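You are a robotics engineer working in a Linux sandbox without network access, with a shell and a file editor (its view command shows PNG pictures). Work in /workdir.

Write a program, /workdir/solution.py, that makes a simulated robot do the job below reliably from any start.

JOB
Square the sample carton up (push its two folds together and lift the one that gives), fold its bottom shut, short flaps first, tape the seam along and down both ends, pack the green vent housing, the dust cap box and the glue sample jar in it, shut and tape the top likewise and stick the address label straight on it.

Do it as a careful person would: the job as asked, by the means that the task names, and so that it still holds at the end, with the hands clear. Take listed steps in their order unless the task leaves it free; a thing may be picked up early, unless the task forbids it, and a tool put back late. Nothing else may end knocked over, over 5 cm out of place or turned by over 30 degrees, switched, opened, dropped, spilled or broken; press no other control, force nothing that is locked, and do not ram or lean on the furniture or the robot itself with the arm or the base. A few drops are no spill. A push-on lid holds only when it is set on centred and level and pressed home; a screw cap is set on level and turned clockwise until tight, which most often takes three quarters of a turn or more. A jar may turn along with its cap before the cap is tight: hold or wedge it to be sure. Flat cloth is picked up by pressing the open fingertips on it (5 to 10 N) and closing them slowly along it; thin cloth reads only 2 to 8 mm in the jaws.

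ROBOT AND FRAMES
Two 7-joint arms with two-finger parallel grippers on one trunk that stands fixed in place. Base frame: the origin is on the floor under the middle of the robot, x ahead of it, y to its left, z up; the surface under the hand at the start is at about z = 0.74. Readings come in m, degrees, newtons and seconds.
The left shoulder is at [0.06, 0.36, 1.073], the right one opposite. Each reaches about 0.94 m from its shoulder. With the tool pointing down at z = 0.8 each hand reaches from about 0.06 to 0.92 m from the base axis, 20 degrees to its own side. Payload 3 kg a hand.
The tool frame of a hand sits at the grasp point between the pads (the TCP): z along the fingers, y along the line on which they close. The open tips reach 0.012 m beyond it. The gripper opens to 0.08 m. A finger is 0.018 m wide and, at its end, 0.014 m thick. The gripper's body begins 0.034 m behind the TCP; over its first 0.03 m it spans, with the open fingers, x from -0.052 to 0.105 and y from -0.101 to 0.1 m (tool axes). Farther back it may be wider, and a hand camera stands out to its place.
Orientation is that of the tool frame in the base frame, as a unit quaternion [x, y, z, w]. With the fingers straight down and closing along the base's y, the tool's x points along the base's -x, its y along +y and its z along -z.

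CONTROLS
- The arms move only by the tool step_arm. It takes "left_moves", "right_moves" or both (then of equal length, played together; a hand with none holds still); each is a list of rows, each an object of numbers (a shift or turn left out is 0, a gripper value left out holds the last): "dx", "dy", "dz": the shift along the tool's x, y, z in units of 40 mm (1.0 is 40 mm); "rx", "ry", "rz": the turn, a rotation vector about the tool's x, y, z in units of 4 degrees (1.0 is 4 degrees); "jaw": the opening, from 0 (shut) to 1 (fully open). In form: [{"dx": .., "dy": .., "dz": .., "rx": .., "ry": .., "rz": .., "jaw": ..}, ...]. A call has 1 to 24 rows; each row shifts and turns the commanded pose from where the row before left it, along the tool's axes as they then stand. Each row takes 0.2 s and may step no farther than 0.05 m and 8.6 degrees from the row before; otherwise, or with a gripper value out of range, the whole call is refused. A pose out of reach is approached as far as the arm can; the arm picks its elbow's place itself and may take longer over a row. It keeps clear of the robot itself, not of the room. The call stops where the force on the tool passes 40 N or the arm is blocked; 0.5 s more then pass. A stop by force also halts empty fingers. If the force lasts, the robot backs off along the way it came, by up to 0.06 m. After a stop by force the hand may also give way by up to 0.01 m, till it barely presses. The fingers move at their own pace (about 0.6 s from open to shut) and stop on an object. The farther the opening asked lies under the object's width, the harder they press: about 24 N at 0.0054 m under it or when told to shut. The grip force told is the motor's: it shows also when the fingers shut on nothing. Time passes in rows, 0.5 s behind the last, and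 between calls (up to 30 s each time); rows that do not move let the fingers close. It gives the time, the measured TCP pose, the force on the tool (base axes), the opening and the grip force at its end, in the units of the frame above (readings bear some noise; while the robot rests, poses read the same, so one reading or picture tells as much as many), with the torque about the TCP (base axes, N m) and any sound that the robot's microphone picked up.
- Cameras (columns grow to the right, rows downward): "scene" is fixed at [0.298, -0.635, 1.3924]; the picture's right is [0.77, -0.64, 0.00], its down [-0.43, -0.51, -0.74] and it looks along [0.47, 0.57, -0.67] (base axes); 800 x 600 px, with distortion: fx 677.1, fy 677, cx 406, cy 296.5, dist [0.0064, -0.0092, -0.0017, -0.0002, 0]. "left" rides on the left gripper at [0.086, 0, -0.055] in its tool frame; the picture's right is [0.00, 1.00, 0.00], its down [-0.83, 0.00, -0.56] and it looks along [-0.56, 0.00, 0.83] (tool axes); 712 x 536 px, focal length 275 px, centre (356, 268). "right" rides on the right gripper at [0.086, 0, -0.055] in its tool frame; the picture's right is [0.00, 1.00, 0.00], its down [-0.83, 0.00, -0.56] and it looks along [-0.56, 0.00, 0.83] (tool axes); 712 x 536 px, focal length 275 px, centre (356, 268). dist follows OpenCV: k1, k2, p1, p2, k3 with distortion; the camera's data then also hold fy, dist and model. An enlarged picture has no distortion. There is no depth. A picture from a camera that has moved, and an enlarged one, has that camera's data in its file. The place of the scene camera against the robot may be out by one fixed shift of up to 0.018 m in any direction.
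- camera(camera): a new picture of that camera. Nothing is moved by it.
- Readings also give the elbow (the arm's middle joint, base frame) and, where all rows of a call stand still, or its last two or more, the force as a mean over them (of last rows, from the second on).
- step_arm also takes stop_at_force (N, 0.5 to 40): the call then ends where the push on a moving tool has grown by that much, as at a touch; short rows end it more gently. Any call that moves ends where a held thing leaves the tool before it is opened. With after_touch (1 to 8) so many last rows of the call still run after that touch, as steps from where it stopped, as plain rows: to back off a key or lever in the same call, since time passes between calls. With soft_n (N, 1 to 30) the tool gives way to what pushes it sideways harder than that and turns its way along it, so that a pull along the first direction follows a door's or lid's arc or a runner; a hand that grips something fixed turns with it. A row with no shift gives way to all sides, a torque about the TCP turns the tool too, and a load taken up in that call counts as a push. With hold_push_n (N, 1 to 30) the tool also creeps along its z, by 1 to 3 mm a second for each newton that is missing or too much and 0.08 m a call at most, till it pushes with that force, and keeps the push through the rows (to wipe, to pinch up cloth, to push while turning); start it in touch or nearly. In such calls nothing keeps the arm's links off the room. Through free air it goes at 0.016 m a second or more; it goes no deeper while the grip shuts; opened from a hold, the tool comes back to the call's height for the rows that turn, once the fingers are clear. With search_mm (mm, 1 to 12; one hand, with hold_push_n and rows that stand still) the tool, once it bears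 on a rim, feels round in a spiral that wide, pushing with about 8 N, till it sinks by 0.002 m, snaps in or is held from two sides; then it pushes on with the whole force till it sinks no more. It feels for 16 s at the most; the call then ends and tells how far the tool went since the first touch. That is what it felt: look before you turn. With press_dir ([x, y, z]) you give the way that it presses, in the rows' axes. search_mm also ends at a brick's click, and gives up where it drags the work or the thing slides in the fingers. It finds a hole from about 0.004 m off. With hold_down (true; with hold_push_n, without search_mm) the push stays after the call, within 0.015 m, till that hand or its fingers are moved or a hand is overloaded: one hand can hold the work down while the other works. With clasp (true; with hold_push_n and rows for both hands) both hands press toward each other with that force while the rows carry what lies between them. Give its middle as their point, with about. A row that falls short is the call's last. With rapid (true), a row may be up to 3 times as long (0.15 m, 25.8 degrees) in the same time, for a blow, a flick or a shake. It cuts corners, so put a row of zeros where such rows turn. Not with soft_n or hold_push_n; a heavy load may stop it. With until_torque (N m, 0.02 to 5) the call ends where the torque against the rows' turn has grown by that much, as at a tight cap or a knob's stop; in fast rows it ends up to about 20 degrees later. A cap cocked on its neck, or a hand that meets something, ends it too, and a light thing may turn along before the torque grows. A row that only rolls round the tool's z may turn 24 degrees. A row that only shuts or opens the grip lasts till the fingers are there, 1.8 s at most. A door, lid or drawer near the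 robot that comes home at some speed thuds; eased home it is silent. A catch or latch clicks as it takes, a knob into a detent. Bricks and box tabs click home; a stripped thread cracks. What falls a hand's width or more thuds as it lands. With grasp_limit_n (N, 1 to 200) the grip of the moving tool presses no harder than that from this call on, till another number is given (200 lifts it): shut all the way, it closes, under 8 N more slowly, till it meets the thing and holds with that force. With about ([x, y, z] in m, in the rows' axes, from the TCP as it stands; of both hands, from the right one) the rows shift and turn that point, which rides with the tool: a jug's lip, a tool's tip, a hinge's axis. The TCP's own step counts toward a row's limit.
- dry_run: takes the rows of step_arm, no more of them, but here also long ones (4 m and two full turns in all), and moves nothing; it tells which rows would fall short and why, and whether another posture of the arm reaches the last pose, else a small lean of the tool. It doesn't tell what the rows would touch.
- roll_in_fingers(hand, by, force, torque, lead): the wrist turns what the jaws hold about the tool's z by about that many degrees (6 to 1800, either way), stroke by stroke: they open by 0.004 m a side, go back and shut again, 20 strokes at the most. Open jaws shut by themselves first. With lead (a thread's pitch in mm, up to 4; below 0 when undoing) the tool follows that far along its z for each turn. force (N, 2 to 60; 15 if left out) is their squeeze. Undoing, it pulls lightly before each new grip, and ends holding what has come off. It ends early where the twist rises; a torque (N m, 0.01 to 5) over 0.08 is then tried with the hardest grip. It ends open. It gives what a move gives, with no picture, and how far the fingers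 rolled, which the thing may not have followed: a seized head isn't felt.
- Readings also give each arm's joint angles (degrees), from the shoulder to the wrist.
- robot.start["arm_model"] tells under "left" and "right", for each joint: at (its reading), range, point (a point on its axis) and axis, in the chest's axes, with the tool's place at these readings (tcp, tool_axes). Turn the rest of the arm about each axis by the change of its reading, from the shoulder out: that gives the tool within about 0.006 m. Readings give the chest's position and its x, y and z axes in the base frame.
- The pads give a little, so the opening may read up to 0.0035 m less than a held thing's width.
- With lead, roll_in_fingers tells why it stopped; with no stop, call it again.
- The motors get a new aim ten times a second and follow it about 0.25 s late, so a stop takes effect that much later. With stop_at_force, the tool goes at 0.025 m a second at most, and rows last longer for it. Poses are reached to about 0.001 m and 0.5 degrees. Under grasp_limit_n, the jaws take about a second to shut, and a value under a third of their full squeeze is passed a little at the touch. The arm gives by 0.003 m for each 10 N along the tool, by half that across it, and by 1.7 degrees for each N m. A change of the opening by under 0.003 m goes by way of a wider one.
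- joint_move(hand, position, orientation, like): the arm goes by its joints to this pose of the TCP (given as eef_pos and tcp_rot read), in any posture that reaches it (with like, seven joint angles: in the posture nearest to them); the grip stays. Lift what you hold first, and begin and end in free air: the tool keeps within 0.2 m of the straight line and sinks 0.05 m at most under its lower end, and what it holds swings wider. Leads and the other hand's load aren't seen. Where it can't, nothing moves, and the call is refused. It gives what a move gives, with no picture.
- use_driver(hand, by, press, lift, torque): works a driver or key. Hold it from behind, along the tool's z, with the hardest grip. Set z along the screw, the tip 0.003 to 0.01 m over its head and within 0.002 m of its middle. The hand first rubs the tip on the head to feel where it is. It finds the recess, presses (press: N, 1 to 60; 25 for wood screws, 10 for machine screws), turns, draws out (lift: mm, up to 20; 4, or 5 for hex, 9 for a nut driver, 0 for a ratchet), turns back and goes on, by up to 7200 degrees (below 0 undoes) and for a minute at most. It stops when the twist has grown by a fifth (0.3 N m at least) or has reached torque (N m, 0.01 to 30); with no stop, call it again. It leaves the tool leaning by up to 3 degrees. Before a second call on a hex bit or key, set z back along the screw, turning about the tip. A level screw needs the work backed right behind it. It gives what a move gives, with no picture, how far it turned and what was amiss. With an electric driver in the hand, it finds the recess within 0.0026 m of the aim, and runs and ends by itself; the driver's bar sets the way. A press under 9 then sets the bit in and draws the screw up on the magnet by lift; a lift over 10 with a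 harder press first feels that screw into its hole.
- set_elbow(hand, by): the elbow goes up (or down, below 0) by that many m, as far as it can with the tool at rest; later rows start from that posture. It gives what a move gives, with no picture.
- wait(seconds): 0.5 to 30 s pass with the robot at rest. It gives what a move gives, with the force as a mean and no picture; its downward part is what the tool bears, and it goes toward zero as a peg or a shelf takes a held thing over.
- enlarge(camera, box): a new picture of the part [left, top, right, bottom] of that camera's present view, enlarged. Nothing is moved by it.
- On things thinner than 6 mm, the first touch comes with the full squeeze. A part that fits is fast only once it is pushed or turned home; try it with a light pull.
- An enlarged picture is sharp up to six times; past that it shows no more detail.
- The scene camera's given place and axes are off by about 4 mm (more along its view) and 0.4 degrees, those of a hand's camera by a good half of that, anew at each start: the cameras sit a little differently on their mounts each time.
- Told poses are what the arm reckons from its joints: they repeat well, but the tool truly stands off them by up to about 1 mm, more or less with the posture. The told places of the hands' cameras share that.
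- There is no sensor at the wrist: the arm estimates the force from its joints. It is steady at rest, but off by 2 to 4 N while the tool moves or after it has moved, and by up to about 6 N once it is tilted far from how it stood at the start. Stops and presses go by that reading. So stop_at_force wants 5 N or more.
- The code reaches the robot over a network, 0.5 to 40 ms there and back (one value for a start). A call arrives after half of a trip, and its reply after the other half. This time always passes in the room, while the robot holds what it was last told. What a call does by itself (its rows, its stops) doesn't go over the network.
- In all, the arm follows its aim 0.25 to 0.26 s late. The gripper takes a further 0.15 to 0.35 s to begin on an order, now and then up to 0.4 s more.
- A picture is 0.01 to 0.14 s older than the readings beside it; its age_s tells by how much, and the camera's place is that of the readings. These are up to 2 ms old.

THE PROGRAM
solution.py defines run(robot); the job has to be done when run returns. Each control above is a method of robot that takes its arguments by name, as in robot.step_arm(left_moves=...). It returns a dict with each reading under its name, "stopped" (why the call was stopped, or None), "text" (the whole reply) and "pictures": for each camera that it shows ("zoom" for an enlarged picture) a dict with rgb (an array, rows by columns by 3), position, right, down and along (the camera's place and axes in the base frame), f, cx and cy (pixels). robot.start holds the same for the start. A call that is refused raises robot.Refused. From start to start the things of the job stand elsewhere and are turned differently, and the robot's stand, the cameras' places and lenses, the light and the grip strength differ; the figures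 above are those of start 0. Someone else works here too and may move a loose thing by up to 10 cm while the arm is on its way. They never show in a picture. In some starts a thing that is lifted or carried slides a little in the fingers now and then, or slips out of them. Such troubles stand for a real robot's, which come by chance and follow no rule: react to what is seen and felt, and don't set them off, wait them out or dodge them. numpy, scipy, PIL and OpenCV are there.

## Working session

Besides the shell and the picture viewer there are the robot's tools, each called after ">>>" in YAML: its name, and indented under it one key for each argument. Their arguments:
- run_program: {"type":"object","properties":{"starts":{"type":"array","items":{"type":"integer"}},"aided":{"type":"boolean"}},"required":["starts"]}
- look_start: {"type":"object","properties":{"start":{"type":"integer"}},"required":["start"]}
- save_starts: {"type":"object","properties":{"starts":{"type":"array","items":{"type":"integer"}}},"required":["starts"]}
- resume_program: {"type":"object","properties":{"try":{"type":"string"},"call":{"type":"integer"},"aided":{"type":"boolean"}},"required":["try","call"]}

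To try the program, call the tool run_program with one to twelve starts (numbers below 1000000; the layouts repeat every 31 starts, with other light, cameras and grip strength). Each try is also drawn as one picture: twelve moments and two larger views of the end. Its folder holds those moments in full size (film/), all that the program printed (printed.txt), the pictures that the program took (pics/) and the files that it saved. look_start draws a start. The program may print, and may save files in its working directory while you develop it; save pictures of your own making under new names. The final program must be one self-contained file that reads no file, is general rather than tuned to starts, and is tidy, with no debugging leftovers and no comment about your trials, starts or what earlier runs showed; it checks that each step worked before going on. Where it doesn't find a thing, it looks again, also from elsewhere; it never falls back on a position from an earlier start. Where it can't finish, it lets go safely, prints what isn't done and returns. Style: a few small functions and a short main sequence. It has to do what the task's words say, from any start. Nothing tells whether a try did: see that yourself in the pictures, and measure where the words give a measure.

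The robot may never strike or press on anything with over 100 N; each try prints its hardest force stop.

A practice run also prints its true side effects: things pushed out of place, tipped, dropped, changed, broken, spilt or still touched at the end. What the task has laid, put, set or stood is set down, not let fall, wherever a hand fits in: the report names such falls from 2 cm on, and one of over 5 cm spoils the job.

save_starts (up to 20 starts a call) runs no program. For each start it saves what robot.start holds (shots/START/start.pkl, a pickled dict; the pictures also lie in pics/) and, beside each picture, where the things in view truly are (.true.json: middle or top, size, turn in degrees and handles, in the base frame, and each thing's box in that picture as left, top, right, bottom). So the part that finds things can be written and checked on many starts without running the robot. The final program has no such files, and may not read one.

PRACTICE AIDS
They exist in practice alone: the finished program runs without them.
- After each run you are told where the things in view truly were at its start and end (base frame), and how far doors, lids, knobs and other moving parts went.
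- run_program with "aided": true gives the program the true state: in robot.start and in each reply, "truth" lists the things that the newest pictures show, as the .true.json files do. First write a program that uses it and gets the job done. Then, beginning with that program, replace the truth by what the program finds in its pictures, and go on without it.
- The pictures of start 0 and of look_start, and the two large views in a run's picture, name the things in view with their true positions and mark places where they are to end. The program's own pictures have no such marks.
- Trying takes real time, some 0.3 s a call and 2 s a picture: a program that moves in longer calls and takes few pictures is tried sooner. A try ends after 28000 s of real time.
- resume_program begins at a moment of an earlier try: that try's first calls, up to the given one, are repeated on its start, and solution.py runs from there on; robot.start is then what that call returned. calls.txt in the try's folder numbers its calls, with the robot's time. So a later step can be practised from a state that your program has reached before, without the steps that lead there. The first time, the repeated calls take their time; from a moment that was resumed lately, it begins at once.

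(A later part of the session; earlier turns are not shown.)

```bash
cd /workdir && ls && wc -l src/* dev/* && cat lg rs mk
```

```text
__pycache__
bak
dev
lg
mk
mo
mo2
pics
pr
rs
runs
shots
solution.py
src
start0
v
      0 src/__pycache__
    270 src/a_base.py
    633 src/c_job.py
     41 dev/aid.py
     45 dev/col.py
     17 dev/collect.py
      6 dev/e1.py
     24 dev/e2.py
      6 dev/e3.py
     13 dev/ed.py
    122 dev/fo.py
     17 dev/guns.pkl
      8 dev/guns.py
     44 dev/kin.py
     24 dev/lab.py
     24 dev/label_ok.py
     12 dev/lay.py
    117 dev/lib.py
     57 dev/lib0.py
     71 dev/log.py
     29 dev/mock.py
     84 dev/mock2.py
     16 dev/mont.py
     28 dev/off.py
     49 dev/plan.py
     63 dev/sq.py
      7 dev/tail.py
     11 dev/x1.py
   1838 totalwc: src/__pycache__: Is a directory
```

```bash
cd /workdir && cat src/a_base.py
```

```text
"""Sets the sample carton up, packs it, tapes it and labels it.

Poses are 4x4 matrices in the base frame; lengths are in metres and angles in degrees.
A thing's pose lies on the table under its middle.
"""
from itertools import product

import cv2
import numpy as np
from scipy import ndimage
from scipy.spatial.transform import Rotation


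# Geometry

def sin(angle):
    return np.sin(np.radians(angle))


def cos(angle):
    return np.cos(np.radians(angle))


def wrap(angle, period=360):
    return (angle + period / 2) % period - period / 2


def at(x=0.0, y=0.0, z=0.0):
    pose = np.eye(4)
    pose[:3, 3] = x, y, z
    return pose


def turn(vector):
    pose = np.eye(4)
    pose[:3, :3] = cv2.Rodrigues(np.radians(vector))[0]
    return pose


def rx(angle):
    return turn([angle, 0, 0])


def ry(angle):
    return turn([0, angle, 0])


def rz(angle):
    return turn([0, 0, angle])


def relative(origin, pose):
    return np.linalg.inv(origin) @ pose


def transform(pose, points):
    return np.asarray(points) @ pose[:3, :3].T + pose[:3, 3]


def bearing(vector):
    return np.degrees(np.arctan2(vector[1], vector[0]))


def heading(pose):
    """The turn of a pose about the vertical, whatever its tilt."""
    return bearing([pose[0, 0] + pose[1, 1], pose[1, 0] - pose[0, 1]])


def difference(start, end):
    """The shift and the rotation vector from one pose to another, in the axes of the first."""
    step = relative(start, end)
    return step[:3, 3], Rotation.from_matrix(step[:3, :3]).as_rotvec(degrees=True)


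def near(one, other, distance, angle):
    shift, spin = difference(one, other)
    return np.linalg.norm(shift) <= distance and np.linalg.norm(spin) <= angle


def blend(start, end, part):
    shift, spin = difference(start, end)
    return start @ at(*shift * part) @ turn(spin * part)


def sweep(first, last, step=5):
    return np.linspace(first, last, int(np.ceil(abs(last - first) / step)) + 1)


def lattice(low, high, step=0.012):
    return np.array(list(product(*(sweep(a, b, step) for a, b in zip(low, high)))))


def clearance(points, boxes):
    """The least distance from the points to boxes given as (pose, size); below zero inside one."""
    least = 1.0
    for pose, size in boxes:
        beyond = abs(transform(np.linalg.inv(pose), points)) - np.multiply(size, (0.5, 0.5, 1))
        least = min(least, (np.linalg.norm(np.maximum(beyond, 0), axis=1) + np.minimum(beyond.max(1), 0)).min())
    return least


# The robot, the bench and the things of the job

TABLE = 0.74
DOWN = ry(180)
TIP = 0.012
OPEN = 0.08
CAMERA = (0.086, 0.0, -0.055)
ABOVE_ALL = TABLE + 0.30

HALF_LENGTH, HALF_WIDTH, WALL, FLAP = 0.12, 0.08, 0.10, 0.08
RIM_INVERTED, RIM_UPRIGHT = 0.178, 0.099
LONG_CREASE, LID = 0.004, 0.006
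TAIL = 0.058
WORK = at(0.645, -0.16, TABLE) @ rz(70)

HOUSING, BOX, JAR = "vent housing", "dust cap box", "glue jar"
FLAT, CARTON, GUN, LABEL, NEIGHBOUR = "flat carton", "carton", "tape gun", "label", "next workplace"
GOODS = {HOUSING: (0.11, 0.054, 0.03), BOX: (0.09, 0.05, 0.036), JAR: (0.047, 0.047, 0.045)}
GRIP_POINT = {HOUSING: (0, 0, 0.026), BOX: (-0.033, 0, 0.031), JAR: (0, 0, 0.042)}
GUN_LEAN = 11
GUN_GRIP = at(-0.065, -0.025, 0.031) @ ry(-GUN_LEAN) @ DOWN
FEEDER_HEIGHT = 0.075


class Failed(Exception):
    """A step did not have the result that it should have."""


def require(condition, complaint):
    if not condition:
        raise Failed(complaint)


# Moving

class Hand:
    """One arm; side is 1 for the left and -1 for the right."""

    def __init__(self, arms, name, side):
        self.arms, self.name, self.side = arms, name, side
        self.shoulder = np.array([0.06, 0.36 * side, 1.073])
        self.aim = self.pose()

    def read(self, what):
        return self.arms.reply[f"{self.name}_{what}"]

    def pose(self):
        return at(*self.read("eef_pos")) @ turn(Rotation.from_quat(self.read("tcp_rot")).as_rotvec(degrees=True))

    def lag(self):
        """How far something holds the hand off its aim."""
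        return self.pose()[:3, 3] - self.aim[:3, 3]

    def winding(self, pose):
        """How far the wrist is turned from the middle of its range at this pose."""
        return wrap(heading(pose @ DOWN) - bearing(pose[:3, 3] - self.shoulder) + 45 * self.side)

    def reach_to_spare(self, pose):
        x, y, z = transform(np.linalg.inv(pose), self.shoulder)
        return 0.712 - np.hypot(np.hypot(x, y) - 0.088, z + 0.207)

    def within_reach(self, pose):
        """The pose, drawn toward the shoulder if the arm would be stretched there."""
        while self.reach_to_spare(pose) < 0.01:
            pose = at(*(self.shoulder - pose[:3, 3])[:2] / 150) @ pose
        return pose

    def route(self, goal, height):
        """Up, across and down, with the wrist turning the way that its range allows."""
        start, end = (at(z=max(0, height - pose[2, 3])) @ pose for pose in (self.aim, goal))
        first, last = self.winding(start), self.winding(end)
        middle = blend(start, end, 0.5)
        if abs(last - first) > 120:
            middle = at(*middle[:3, 3]) @ rz(heading(start @ DOWN) + (last - first) / 2) @ DOWN
        return [*map(self.within_reach, (start, middle, end)), goal]

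    def move(self, *poses, **options):
        return self.arms.play({self: poses}, **options)

    def travel(self, goal, height=ABOVE_ALL, **options):
        self.move(*self.route(goal, height), **options)
        self.settle()

    def settle(self):
        """In free air: counts the next move from where the hand really is."""
        self.aim = self.pose()

    def grip(self, width):
        self.move(self.aim, jaw=width)
        return self.read("opening")

    def park(self):
        self.travel(at(0.52, 0.54 * self.side - 0.02, 1.06) @ rz(-45 * self.side) @ DOWN)

    def rows(self, poses, jaw):
        rows = []
        for pose in poses:
            shift, spin = difference(self.aim, pose)
            row = dict(zip(("dx", "dy", "dz", "rx", "ry", "rz"), np.r_[shift / 0.04, spin / 4].round(6).tolist()))
            rows.append(row if jaw is None else {**row, "jaw": min(1.0, float(jaw) / OPEN)})
            self.aim = pose
        return rows

    def look(self):
        return View(self.arms.robot.camera(camera=self.name)["pictures"][self.name], self)


class Arms:
    """Both arms, with the robot's latest reply and the sounds that it has heard."""

    def __init__(self, robot):
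        self.robot, self.reply, self.heard = robot, robot.start, ""
        self.hands = self.left, self.right = Hand(self, "left", 1), Hand(self, "right", -1)

    def other(self, hand):
        return self.right if hand is self.left else self.left

    def play(self, paths, jaw=None, step=0.045, hold=0, **options):
        """Takes the hands through their poses together; tells whether a touch ended the move."""
        current, track = [hand.aim for hand in paths], []
        for goals in zip(*paths.values()):
            gaps = [difference(a, b) for a, b in zip(current, goals)]
            count = int(max(max(np.linalg.norm(s) / step, np.linalg.norm(r) / 8) for s, r in gaps) + 0.999)
            track += [[blend(a, b, (i + 1) / count) for a, b in zip(current, goals)] for i in range(count)]
            current = goals
        track += [current] * max(hold, not track)
        for i in range(0, len(track), 24):
            moves = {f"{hand.name}_moves": hand.rows(poses, jaw) for hand, poses in zip(paths, zip(*track[i:i + 24]))}
            self.reply = self.robot.step_arm(**moves, **options)
            text, stopped = self.reply["text"], self.reply["stopped"]
            self.heard += "".join(line for line in text.splitlines() if line.startswith("heard"))
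            if stopped or "out of reach" in text:
                for hand in paths:
                    hand.settle()
                require(stopped and "as was asked" in stopped, stopped or "a pose is out of reach")
                return True
        return False

    def both(self, pose_of, *stations, **options):
        """Moves both hands through pose_of(side, *station) for each station."""
        return self.play({hand: [pose_of(hand.side, *s) for s in stations] for hand in self.hands}, **options)

    def travel(self, pose_of, station, height=ABOVE_ALL, **options):
        """Takes both hands to a station; they keep apart while they turn."""
        left, right = (hand.route(pose_of(hand.side, *station), height) for hand in self.hands)

        def apart(route, other):
            gaps = [a[:2, 3] - b[:2, 3] for a, b in zip(route[:3], other)]
            wide = [at(*gap * max(0, 0.155 / np.linalg.norm(gap) - 0.5)) @ pose for gap, pose in zip(gaps, route)]
            return route[:1] + wide + route[2:]

        self.play({self.left: apart(left, right), self.right: apart(right, left)}, **options)
        for hand in self.hands:
            hand.settle()

    def wait(self, seconds):
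        self.reply = self.robot.wait(seconds=seconds)


def abreast(side, tilt, edge=0.009):
    """Both fingertips side by side along x, one of their edges at the origin; the hand leans toward side * y."""
    return rx(-side * tilt) @ rz(-side * 90) @ DOWN @ at(edge, 0, -TIP)


def viewpoint(target, towards, distance, slant=20):
    """The hand pose whose camera sees the target from a distance, slant degrees off the vertical."""
    return at(*target) @ rz(towards) @ ry(-slant) @ at(z=distance) @ ry(20) @ DOWN @ at(*np.negative(CAMERA))
```

```bash
cd /workdir && sed -n 1,330p src/c_job.py
```

```text
# Handling the goods

HAND_OUTLINE = np.vstack([
    lattice((-0.009, 0.04, TIP), (0.009, 0.054, TIP)), lattice((-0.009, -0.054, TIP), (0.009, -0.04, TIP)),
    lattice((-0.01, 0.064, -0.025), (0.01, 0.064, -0.025)), lattice((-0.01, -0.064, -0.025), (0.01, -0.064, -0.025)),
    lattice((-0.021, -0.102, -0.06), (0.021, 0.102, -0.034), 0.026),
    lattice((-0.052, -0.015, -0.078), (-0.052, 0.015, -0.042), 0.018),
    lattice((0.072, -0.017, -0.043), (0.107, 0.017, -0.043), 0.018), lattice((-0.04, -0.04, -0.15), (0.04, 0.04, -0.11), 0.04)])
PACK_TILT = 30
ANY_TILT = (0, -12, -24, 15, 30)
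PACKED = {HOUSING: (-0.01, 0.03, 0.04, 24), BOX: (-0.009, -0.006, 0.035, 0), JAR: (-0.05, 0.006, 0.046, 0)}
OPEN_CARTON = [(WORK, (0.28, 0.25, 0.15))]
BENCH_FRONT = 0.545


def obstacles(bench, without=()):
    boxes = [(bench[name], size) for name, size in GOODS.items() if name in bench and name not in without]
    return boxes + OPEN_CARTON * (CARTON in bench) + [
        (bench[LABEL] @ at(0.026), (0.118, 0.12, FEEDER_HEIGHT)), (bench[LABEL], (0.114, 0.076, FEEDER_HEIGHT)),
        (bench[GUN], (0.108, 0.108, 0.055)), (bench[GUN] @ at(-0.036, -0.03), (0.31, 0.045, 0.048)),
        (bench[NEIGHBOUR] @ at(y=0.2), (0.6, 0.4, 0.04))]


def grasp(name, spin, tilt):
    return rz(spin) @ at(*GRIP_POINT[name]) @ ry(tilt) @ DOWN


def margin(hand, pose, boxes):
    """The lesser of the room and the reach that the open hand has to spare at a pose."""
    spare = min(hand.reach_to_spare(pose), (150 - abs(hand.winding(pose))) / 1000, 0.02)
    return spare if spare < 0 else min(spare, clearance(transform(pose, HAND_OUTLINE), boxes))


def best_grasp(hands, bench, name, tilts):
    """The margin, the hand and the pose (relative to the good) of the best grasp."""
    boxes, options = obstacles(bench, [name]), []
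    for hand, spin, tilt in product(hands, range(0, 360, 15 if name == JAR else 180), tilts):
        hold = grasp(name, spin, tilt)
        room = margin(hand, bench[name] @ hold, boxes)
        effort = abs(tilt) / 4000 + abs(hand.winding(bench[name] @ hold)) / 50000 - 0.012 * hand.side
        options.append((min(room, 10 * room - 0.045) - effort, room, hand, hold))
    return max(options, key=lambda option: option[0])[1:]


def footprint(pose, name):
    length, width, _ = GOODS[name]
    return transform(pose, lattice((-length / 2, -width / 2, 0), (length / 2, width / 2, 0), 0.028))


def free_spot(arms, bench, name, hand, hold, border):
    """A place with room round it, left of the border if the hand reaches so far, from which the good can be packed."""
    earlier = [other for other in list(GOODS)[:list(GOODS).index(name)] if other in bench]
    boxes, boxes_later, options = obstacles(bench, [name]), obstacles(bench, [name, *earlier]) + OPEN_CARTON, []
    keep_free = [transform(bench[other] @ best_grasp([arms.left], bench, other, [PACK_TILT])[2], HAND_OUTLINE) for other in earlier]
    for x, y, spin in product(sweep(0.58, 0.82, 0.024), sweep(0.0, 0.384, 0.024), range(0, 360, 30)):
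        spot = at(x, y, TABLE) @ rz(spin)
        outline = footprint(spot, name)
        room = min(clearance(outline, boxes) * 0.7, 2 * (outline[:, 0].min() - BENCH_FRONT), margin(hand, spot @ hold, boxes))
        if room > 0:
            packing = min([max(margin(arms.left, spot @ grasp(name, way, PACK_TILT), boxes_later) for way in (0, 180))]
                          + [clearance(points, [(spot, GOODS[name])]) for points in keep_free])
            room = min(room, max(packing, 0.004), np.interp(outline[:, 1].min() - border, [-0.2, 0, 0.008], [0, 0.002, 0.016]))
        effort = np.linalg.norm(spot[:2, 3] - (0.6, 0.3)) / 100 + abs(hand.winding(spot @ hold)) / 1e5
        options.append((min(room, 10 * room - 0.04) - effort, spot))
    return max(options, key=lambda option: option[0])[1]


def slide_free(arms, bench, name):
    """Draws a hemmed-in good into the open, with the shut fingertips pressed on its top."""
    def press(spin):
        return bench[name] @ at(z=GOODS[name][2] + TIP - 0.003) @ rz(spin) @ DOWN

    def room_after(shift):
        outline = footprint(shift @ bench[name], name)
        return min(clearance(outline, boxes), 3 * (outline[:, 0].min() - BENCH_FRONT))

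    boxes = obstacles(bench, [name])
    hand, spin = max(product(arms.hands, range(0, 360, 30)), key=lambda option: margin(option[0], press(option[1]), boxes))
    arms.other(hand).park()
    hand.travel(at(z=0.08) @ press(spin), jaw=OPEN)
    if near(bench[name], find(arms, bench, name, hand), 0.012, 6):
        shift = max((at(0.05 * cos(way), 0.05 * sin(way)) for way in range(60, 301, 15)), key=room_after)
        hand.move(at(z=0.02) @ press(spin), jaw=0, hold=3)
        hand.move(press(spin), shift @ press(spin), at(z=0.01) @ shift @ press(spin), step=0.005)
        hand.move(at(z=0.07) @ hand.aim, jaw=OPEN, hold=2)
        find(arms, bench, name, hand)


def pick_up(arms, bench, name, hands, tilts):
    """Takes hold of a good, looking again just before; gives the hand and its pose relative to the good."""
    for _ in range(6):
        room, hand, hold = best_grasp(hands, bench, name, tilts)
        require(room > 0, f"no room to grasp the {name}")
        arms.other(hand).park()
        hand.travel(at(z=0.085) @ bench[name] @ hold, jaw=OPEN)
        if near(bench[name], find(arms, bench, name, hand), 0.012, 6):
            hand.move(at(z=0.05) @ bench[name] @ hold, bench[name] @ hold, step=0.015, hold=1)
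            if 0.04 < hand.grip(0) < 0.056:
                return hand, hold
            hand.grip(OPEN)
    raise Failed(f"could not grasp the {name}")


def require_held(hand, name):
    require(hand.read("opening") > 0.012, f"the {name} has slipped out of the fingers")


def set_aside(arms, bench, name, border):
    for _ in range(3):
        if best_grasp(arms.hands, bench, name, ANY_TILT)[0] < 0.004:
            slide_free(arms, bench, name)
    hand, hold = pick_up(arms, bench, name, arms.hands, ANY_TILT)
    spot = free_spot(arms, bench, name, hand, hold, border)
    hand.travel(at(z=0.015) @ spot @ hold, TABLE + GRIP_POINT[name][2] + 0.095, step=0.025)
    require_held(hand, name)
    hand.move(spot @ hold, step=0.004, stop_at_force=8)
    hand.grip(OPEN)
    hand.move(at(z=0.085) @ hand.aim)
    bench[name] = spot
    find(arms, bench, name, hand)


def clear_work_area(arms, bench):
    """Moves the goods that lie where the carton and the hands will be."""
    for _ in range(9):
        border = max(0.06, squaring_place(bench)[1, 3] + 0.27)
        in_the_way = [name for name in GOODS if footprint(bench[name], name)[:, 1].min() < border - 0.005]
        if not in_the_way:
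            return
        name = max(in_the_way, key=lambda n: min(best_grasp(arms.hands, bench, n, (0, -12))[0], 0.01) + bench[n][1, 3] / 100)
        attempt(set_aside, arms, bench, name, border)
    raise Failed("the goods are still in the way")


def inside(x, y, z, lean=0):
    """A grasp point in the open carton: the tilt lifts the camera over one wall, the lean lets the hand near an end."""
    return WORK @ at(x, y, z) @ rx(lean) @ ry(PACK_TILT) @ DOWN


def make_room(hand):
    """Lowers the shut fingers beside the housing and opens them, which slides it toward the carton's end."""
    hand.move(inside(-0.018, -0.011, 0.085), jaw=0, hold=3)
    require(not hand.move(inside(-0.018, -0.011, 0.027), step=0.005, stop_at_force=6), "there is no room beside the housing")
    for width in sweep(0.016, OPEN, 0.016):
        require(hand.grip(width) > width - 0.004, "the housing does not slide")


def pack_one(arms, bench, name):
    x, y, z, lean = PACKED[name]
    for other in [name, *GOODS, name]:
        if other in bench and best_grasp([arms.left], bench, name, [PACK_TILT])[0] < 0.004:
            set_aside(arms, bench, other, 0.08)
    hand, _ = pick_up(arms, bench, name, [arms.left], [PACK_TILT])
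    hand.travel(inside(x, 0, 0.24), TABLE + 0.24, step=0.03)
    require_held(hand, name)
    hand.move(inside(x, 0, 0.12), inside(x, y, z + 0.04, lean), inside(x, y, z + 0.015, lean), step=0.02)
    hand.move(inside(x, y, z, lean), step=0.004, stop_at_force=8)
    hand.grip(0.066)
    hand.move(inside(x, y, 0.085, lean), step=0.015)
    if name == HOUSING:
        make_room(hand)
    hand.move(inside(x, 0, 0.11), inside(x, 0, 0.24), step=0.025)
    del bench[name]
    check_packed(arms, bench, hand)


def pack(arms, bench):
    flare(arms)
    for name in GOODS:
        attempt(pack_one, arms, bench, name)
    bring_to_work(arms, bench, RIM_UPRIGHT)


# Squaring the carton up; the flat carton's pose lies under its lowest wall, with +y toward that wall's fold

def squaring_place(bench):
    """Where the flat carton and the hands at its folds keep clear of the feeder and the gun."""
    area = np.vstack([lattice((-0.13, -0.28, 0), (0.13, 0.12, 0), 0.02), lattice((-0.103, -0.32, 0), (0.103, 0.17, 0), 0.02),
                      lattice((-0.017, -0.42, 0.03), (0.017, -0.34, 0.03), 0.02)])
    boxes = obstacles(bench, GOODS)
    places = [at(x, y, TABLE) for x, y in product((0.645, 0.635, 0.625, 0.615), sweep(-0.25, -0.09, 0.005))]
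    return max(places, key=lambda place: min(clearance(transform(place, area), boxes), 0.02)
               - np.linalg.norm(place[:2, 3] - (0.66, -0.22)) / 20)


def drag_into_place(arms, bench):
    hand, place = arms.right, squaring_place(bench)

    def over(flat, z):
        return flat @ at(0, -0.11, z + TIP) @ DOWN

    for _ in range(4):
        hand.travel(viewpoint(transform(bench[FLAT], (0, -0.08, 0)), 0, 0.33), jaw=OPEN)
        flat = find(arms, bench, FLAT, hand)
        if near(flat, place, 0.01, 2.5):
            return
        hand.travel(over(flat, 0.022), TABLE + 0.15)
        hand.move(over(flat, 0.007), step=0.004, hold=1)
        hand.move(*(over(blend(flat, place, part), 0.007) for part in sweep(0, 1, 0.06)), step=0.01, hold=1)
        bench[FLAT] = place
    raise Failed("the flat carton does not slide into place")


def at_fold(side, flat, angle, push, lift=0.0):
    """The fingertips' edges on the folds' creases when the end walls stand at an angle.

    The left hand is the stop; push is how far the right hand aims into its fold.
    """
    if side > 0:
        tilt = np.interp(angle, [20, 65], [10, 34])
        z = 0.018 * sin(tilt) + np.interp(angle, [4, 10, 30], [-0.0005, 0.0012, 0.003])
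        return flat @ at(0, HALF_LENGTH + 0.003 * sin(angle), z + lift) @ abreast(1, tilt)
    y, z = push - HALF_LENGTH - 2 * HALF_WIDTH * cos(angle), 0.003 + 2 * HALF_WIDTH * sin(angle)
    return flat @ at(0, y, z + lift) @ abreast(-1, np.interp(angle, [10, 60], [20, 0]))


def break_open(arms, flat):
    """Pushes the two folds together and lifts the one that gives."""
    def arc(first, last, push=0.018):
        return [(flat, a, np.interp(a, [8, 25, 50, 90], [push, 0.011, 0.007, 0.005]))
                for a in sweep(first, last, 2 if last < 30 else 4)]

    arms.travel(at_fold, (flat, 2, -0.022, 0.02), TABLE + 0.15, jaw=0.05)
    for push in (0.018, 0.022, 0.026):
        arms.both(at_fold, (flat, 2, -0.022), (flat, 2, 0.008), (flat, 4, push), step=0.004, hold=2)
        arms.both(at_fold, *arc(6, 28, push), hold=1)
        if arms.left.lag()[1] - arms.right.lag()[1] < 0.015:
            arms.both(at_fold, *arc(32, 84), hold=10)
            arms.both(at_fold, *arc(80, 32))
            arms.right.move(at_fold(-1, flat, 24, -0.02), at_fold(-1, flat, 24, -0.02, 0.1), step=0.015)
            return
        arms.both(at_fold, *arc(28, 2, 0.004))
    raise Failed("the folds do not give")


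def overbend(arms, flat):
    """Takes the end walls well past upright, so that they spring back to about square."""
    def corner(angle, inset, rise):
        return flat @ at(0, inset - HALF_LENGTH - 2 * HALF_WIDTH * cos(angle), rise + 2 * HALF_WIDTH * sin(angle))

    def hook(side, angle, push):
        if side > 0:
            return at_fold(side, flat, angle, push)
        tilt = np.interp(angle, [60, 86], [14, 8])
        return corner(angle, push + 0.001 - 0.003 * sin(angle), -0.004) @ rx(tilt) @ DOWN @ at(0, OPEN / 2, -TIP)

    def on_top(angle, rise):
        return corner(angle, 0.078, rise) @ rx(4) @ DOWN @ at(0, -OPEN / 2, -TIP)

    arms.right.travel(hook(-1, 18, -0.014), TABLE + 0.17, jaw=OPEN)
    arms.both(hook, *((a, np.interp(a, [18, 30, 90], [0, 0.006, 0.004])) for a in sweep(18, 86, 4)))
    arms.right.move(on_top(86, 0.001), step=0.003, hold=2)
    require(arms.right.lag()[2] > 0.002, "the walls have not come up")
    arms.left.move(at(0, 0.02, 0.04) @ arms.left.aim, flat @ at(0, 0.16, 0.15) @ abreast(1, 20), flat @ at(0, 0.32, 0.2) @ abreast(1, 20))
    arms.right.move(*(on_top(a, 0.001) for a in sweep(88, 128, 3)))
    arms.wait(8)
    arms.right.move(*(on_top(a, np.interp(a, [68, 100], [0.014, 0.004])) for a in sweep(124, 68, 4)))


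def upend(arms, flat):
    """Clasps the lying tube by its end walls, which squares it, and stands it up with its bottom flaps on top."""
    tube = flat @ at(0, -0.019)

    def clasp(side, z, half, roll=-45):
        return tube @ at(z=z) @ ry(roll) @ at(0, side * half) @ abreast(side, 48)

    arms.travel(clasp, (0.17, 0.19), TABLE + 0.22, jaw=0.04)
    arms.both(clasp, (0.081, 0.155), step=0.02)
    arms.both(clasp, (0.081, 0.118), step=0.005, hold=1)
    require(arms.left.lag()[1] - arms.right.lag()[1] > 0.005, "the carton is not between the hands")
    arms.both(clasp, *((0.166, 0.118, roll) for roll in sweep(-45, 45)), step=0.02)
    arms.both(clasp, (0.132, 0.118, 45), (0.132, 0.15, 45), step=0.008)
    arms.both(clasp, (0.22, 0.18, 30))
    return tube


def square_up(arms, bench):
    arms.left.park()
    drag_into_place(arms, bench)
    against_stop = bench[FLAT] @ at(0, 0.007)
    break_open(arms, against_stop)
    overbend(arms, against_stop)
    bench[CARTON] = upend(arms, against_stop)
    bring_to_work(arms, bench, RIM_INVERTED)


# Folding; the standing carton's +y runs along the seam toward the left hand, and rim is its short creases' height


def bring_to_work(arms, bench, rim):
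    """Carries the open carton to the work place by its two short flaps."""
    def pinch(side, carton, rise):
        return carton @ at(0, side * (HALF_LENGTH + 0.0015), rim + rise) @ rx(-side * 8) @ at(z=0.062) @ DOWN @ rz(90 + 90 * side)

    for _ in range(3):
        start = find_carton(arms, bench, rim)
        arms.travel(pinch, (start, 0.05), jaw=0.06)
        arms.both(pinch, (start, 0), step=0.02)
        arms.both(pinch, (start, 0), jaw=0)
        held = all(hand.read("opening") > 0.001 for hand in arms.hands)
        if held:
            arms.both(pinch, *((blend(start, WORK, part), 0.005) for part in sweep(0, 1, 0.06)), (WORK, 0), hold=2)
            held = all(hand.read("opening") > 0.001 for hand in arms.hands)
        bench[CARTON] = WORK if held else start
        arms.play({hand: [hand.aim] for hand in arms.hands}, jaw=0.04)
        arms.play({hand: [at(z=0.05) @ hand.aim] for hand in arms.hands})
        if held:
            return
    raise Failed("could not carry the carton by its flaps")


def on_flap(side, crease, half, angle, radius, tilt, pad=False):
    """The inner fingertip on a flap that is bent inward by an angle, the hand leaning outward."""
    y = half - radius * sin(angle) + 0.003 * cos(angle) * (not pad)
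    z = radius * cos(angle) + 0.003 * sin(angle) * (not pad)
    finger = OPEN / 2 + np.interp(angle + tilt, [80, 110], [0.014, 0]) * (not pad)
    return crease @ at(0, side * y, z) @ rx(-side * tilt) @ DOWN @ at(0, side * finger, -TIP)


def fold_short_flaps(arms, carton, rim):
    """Bends them far into the carton and holds them there, so that they spring back to level."""
    def outside(side, y, z):
        return carton @ at(0, side * y, rim + z) @ DOWN @ rz(90 + 90 * side)

    def push(side, angle):
        radius, tilt = np.interp(angle, [0, 70, 100], [0.045, 0.038, 0.028]), np.interp(angle, [10, 80, 120], [0, 10, 5])
        return on_flap(side, carton @ at(z=rim), HALF_LENGTH, angle, radius, tilt) @ rz(90 + 90 * side)

    arms.travel(outside, (0.148, 0.112), TABLE + rim + 0.112, jaw=0, hold=2)
    arms.both(outside, (0.148, 0.072), (0.178, 0.057))
```

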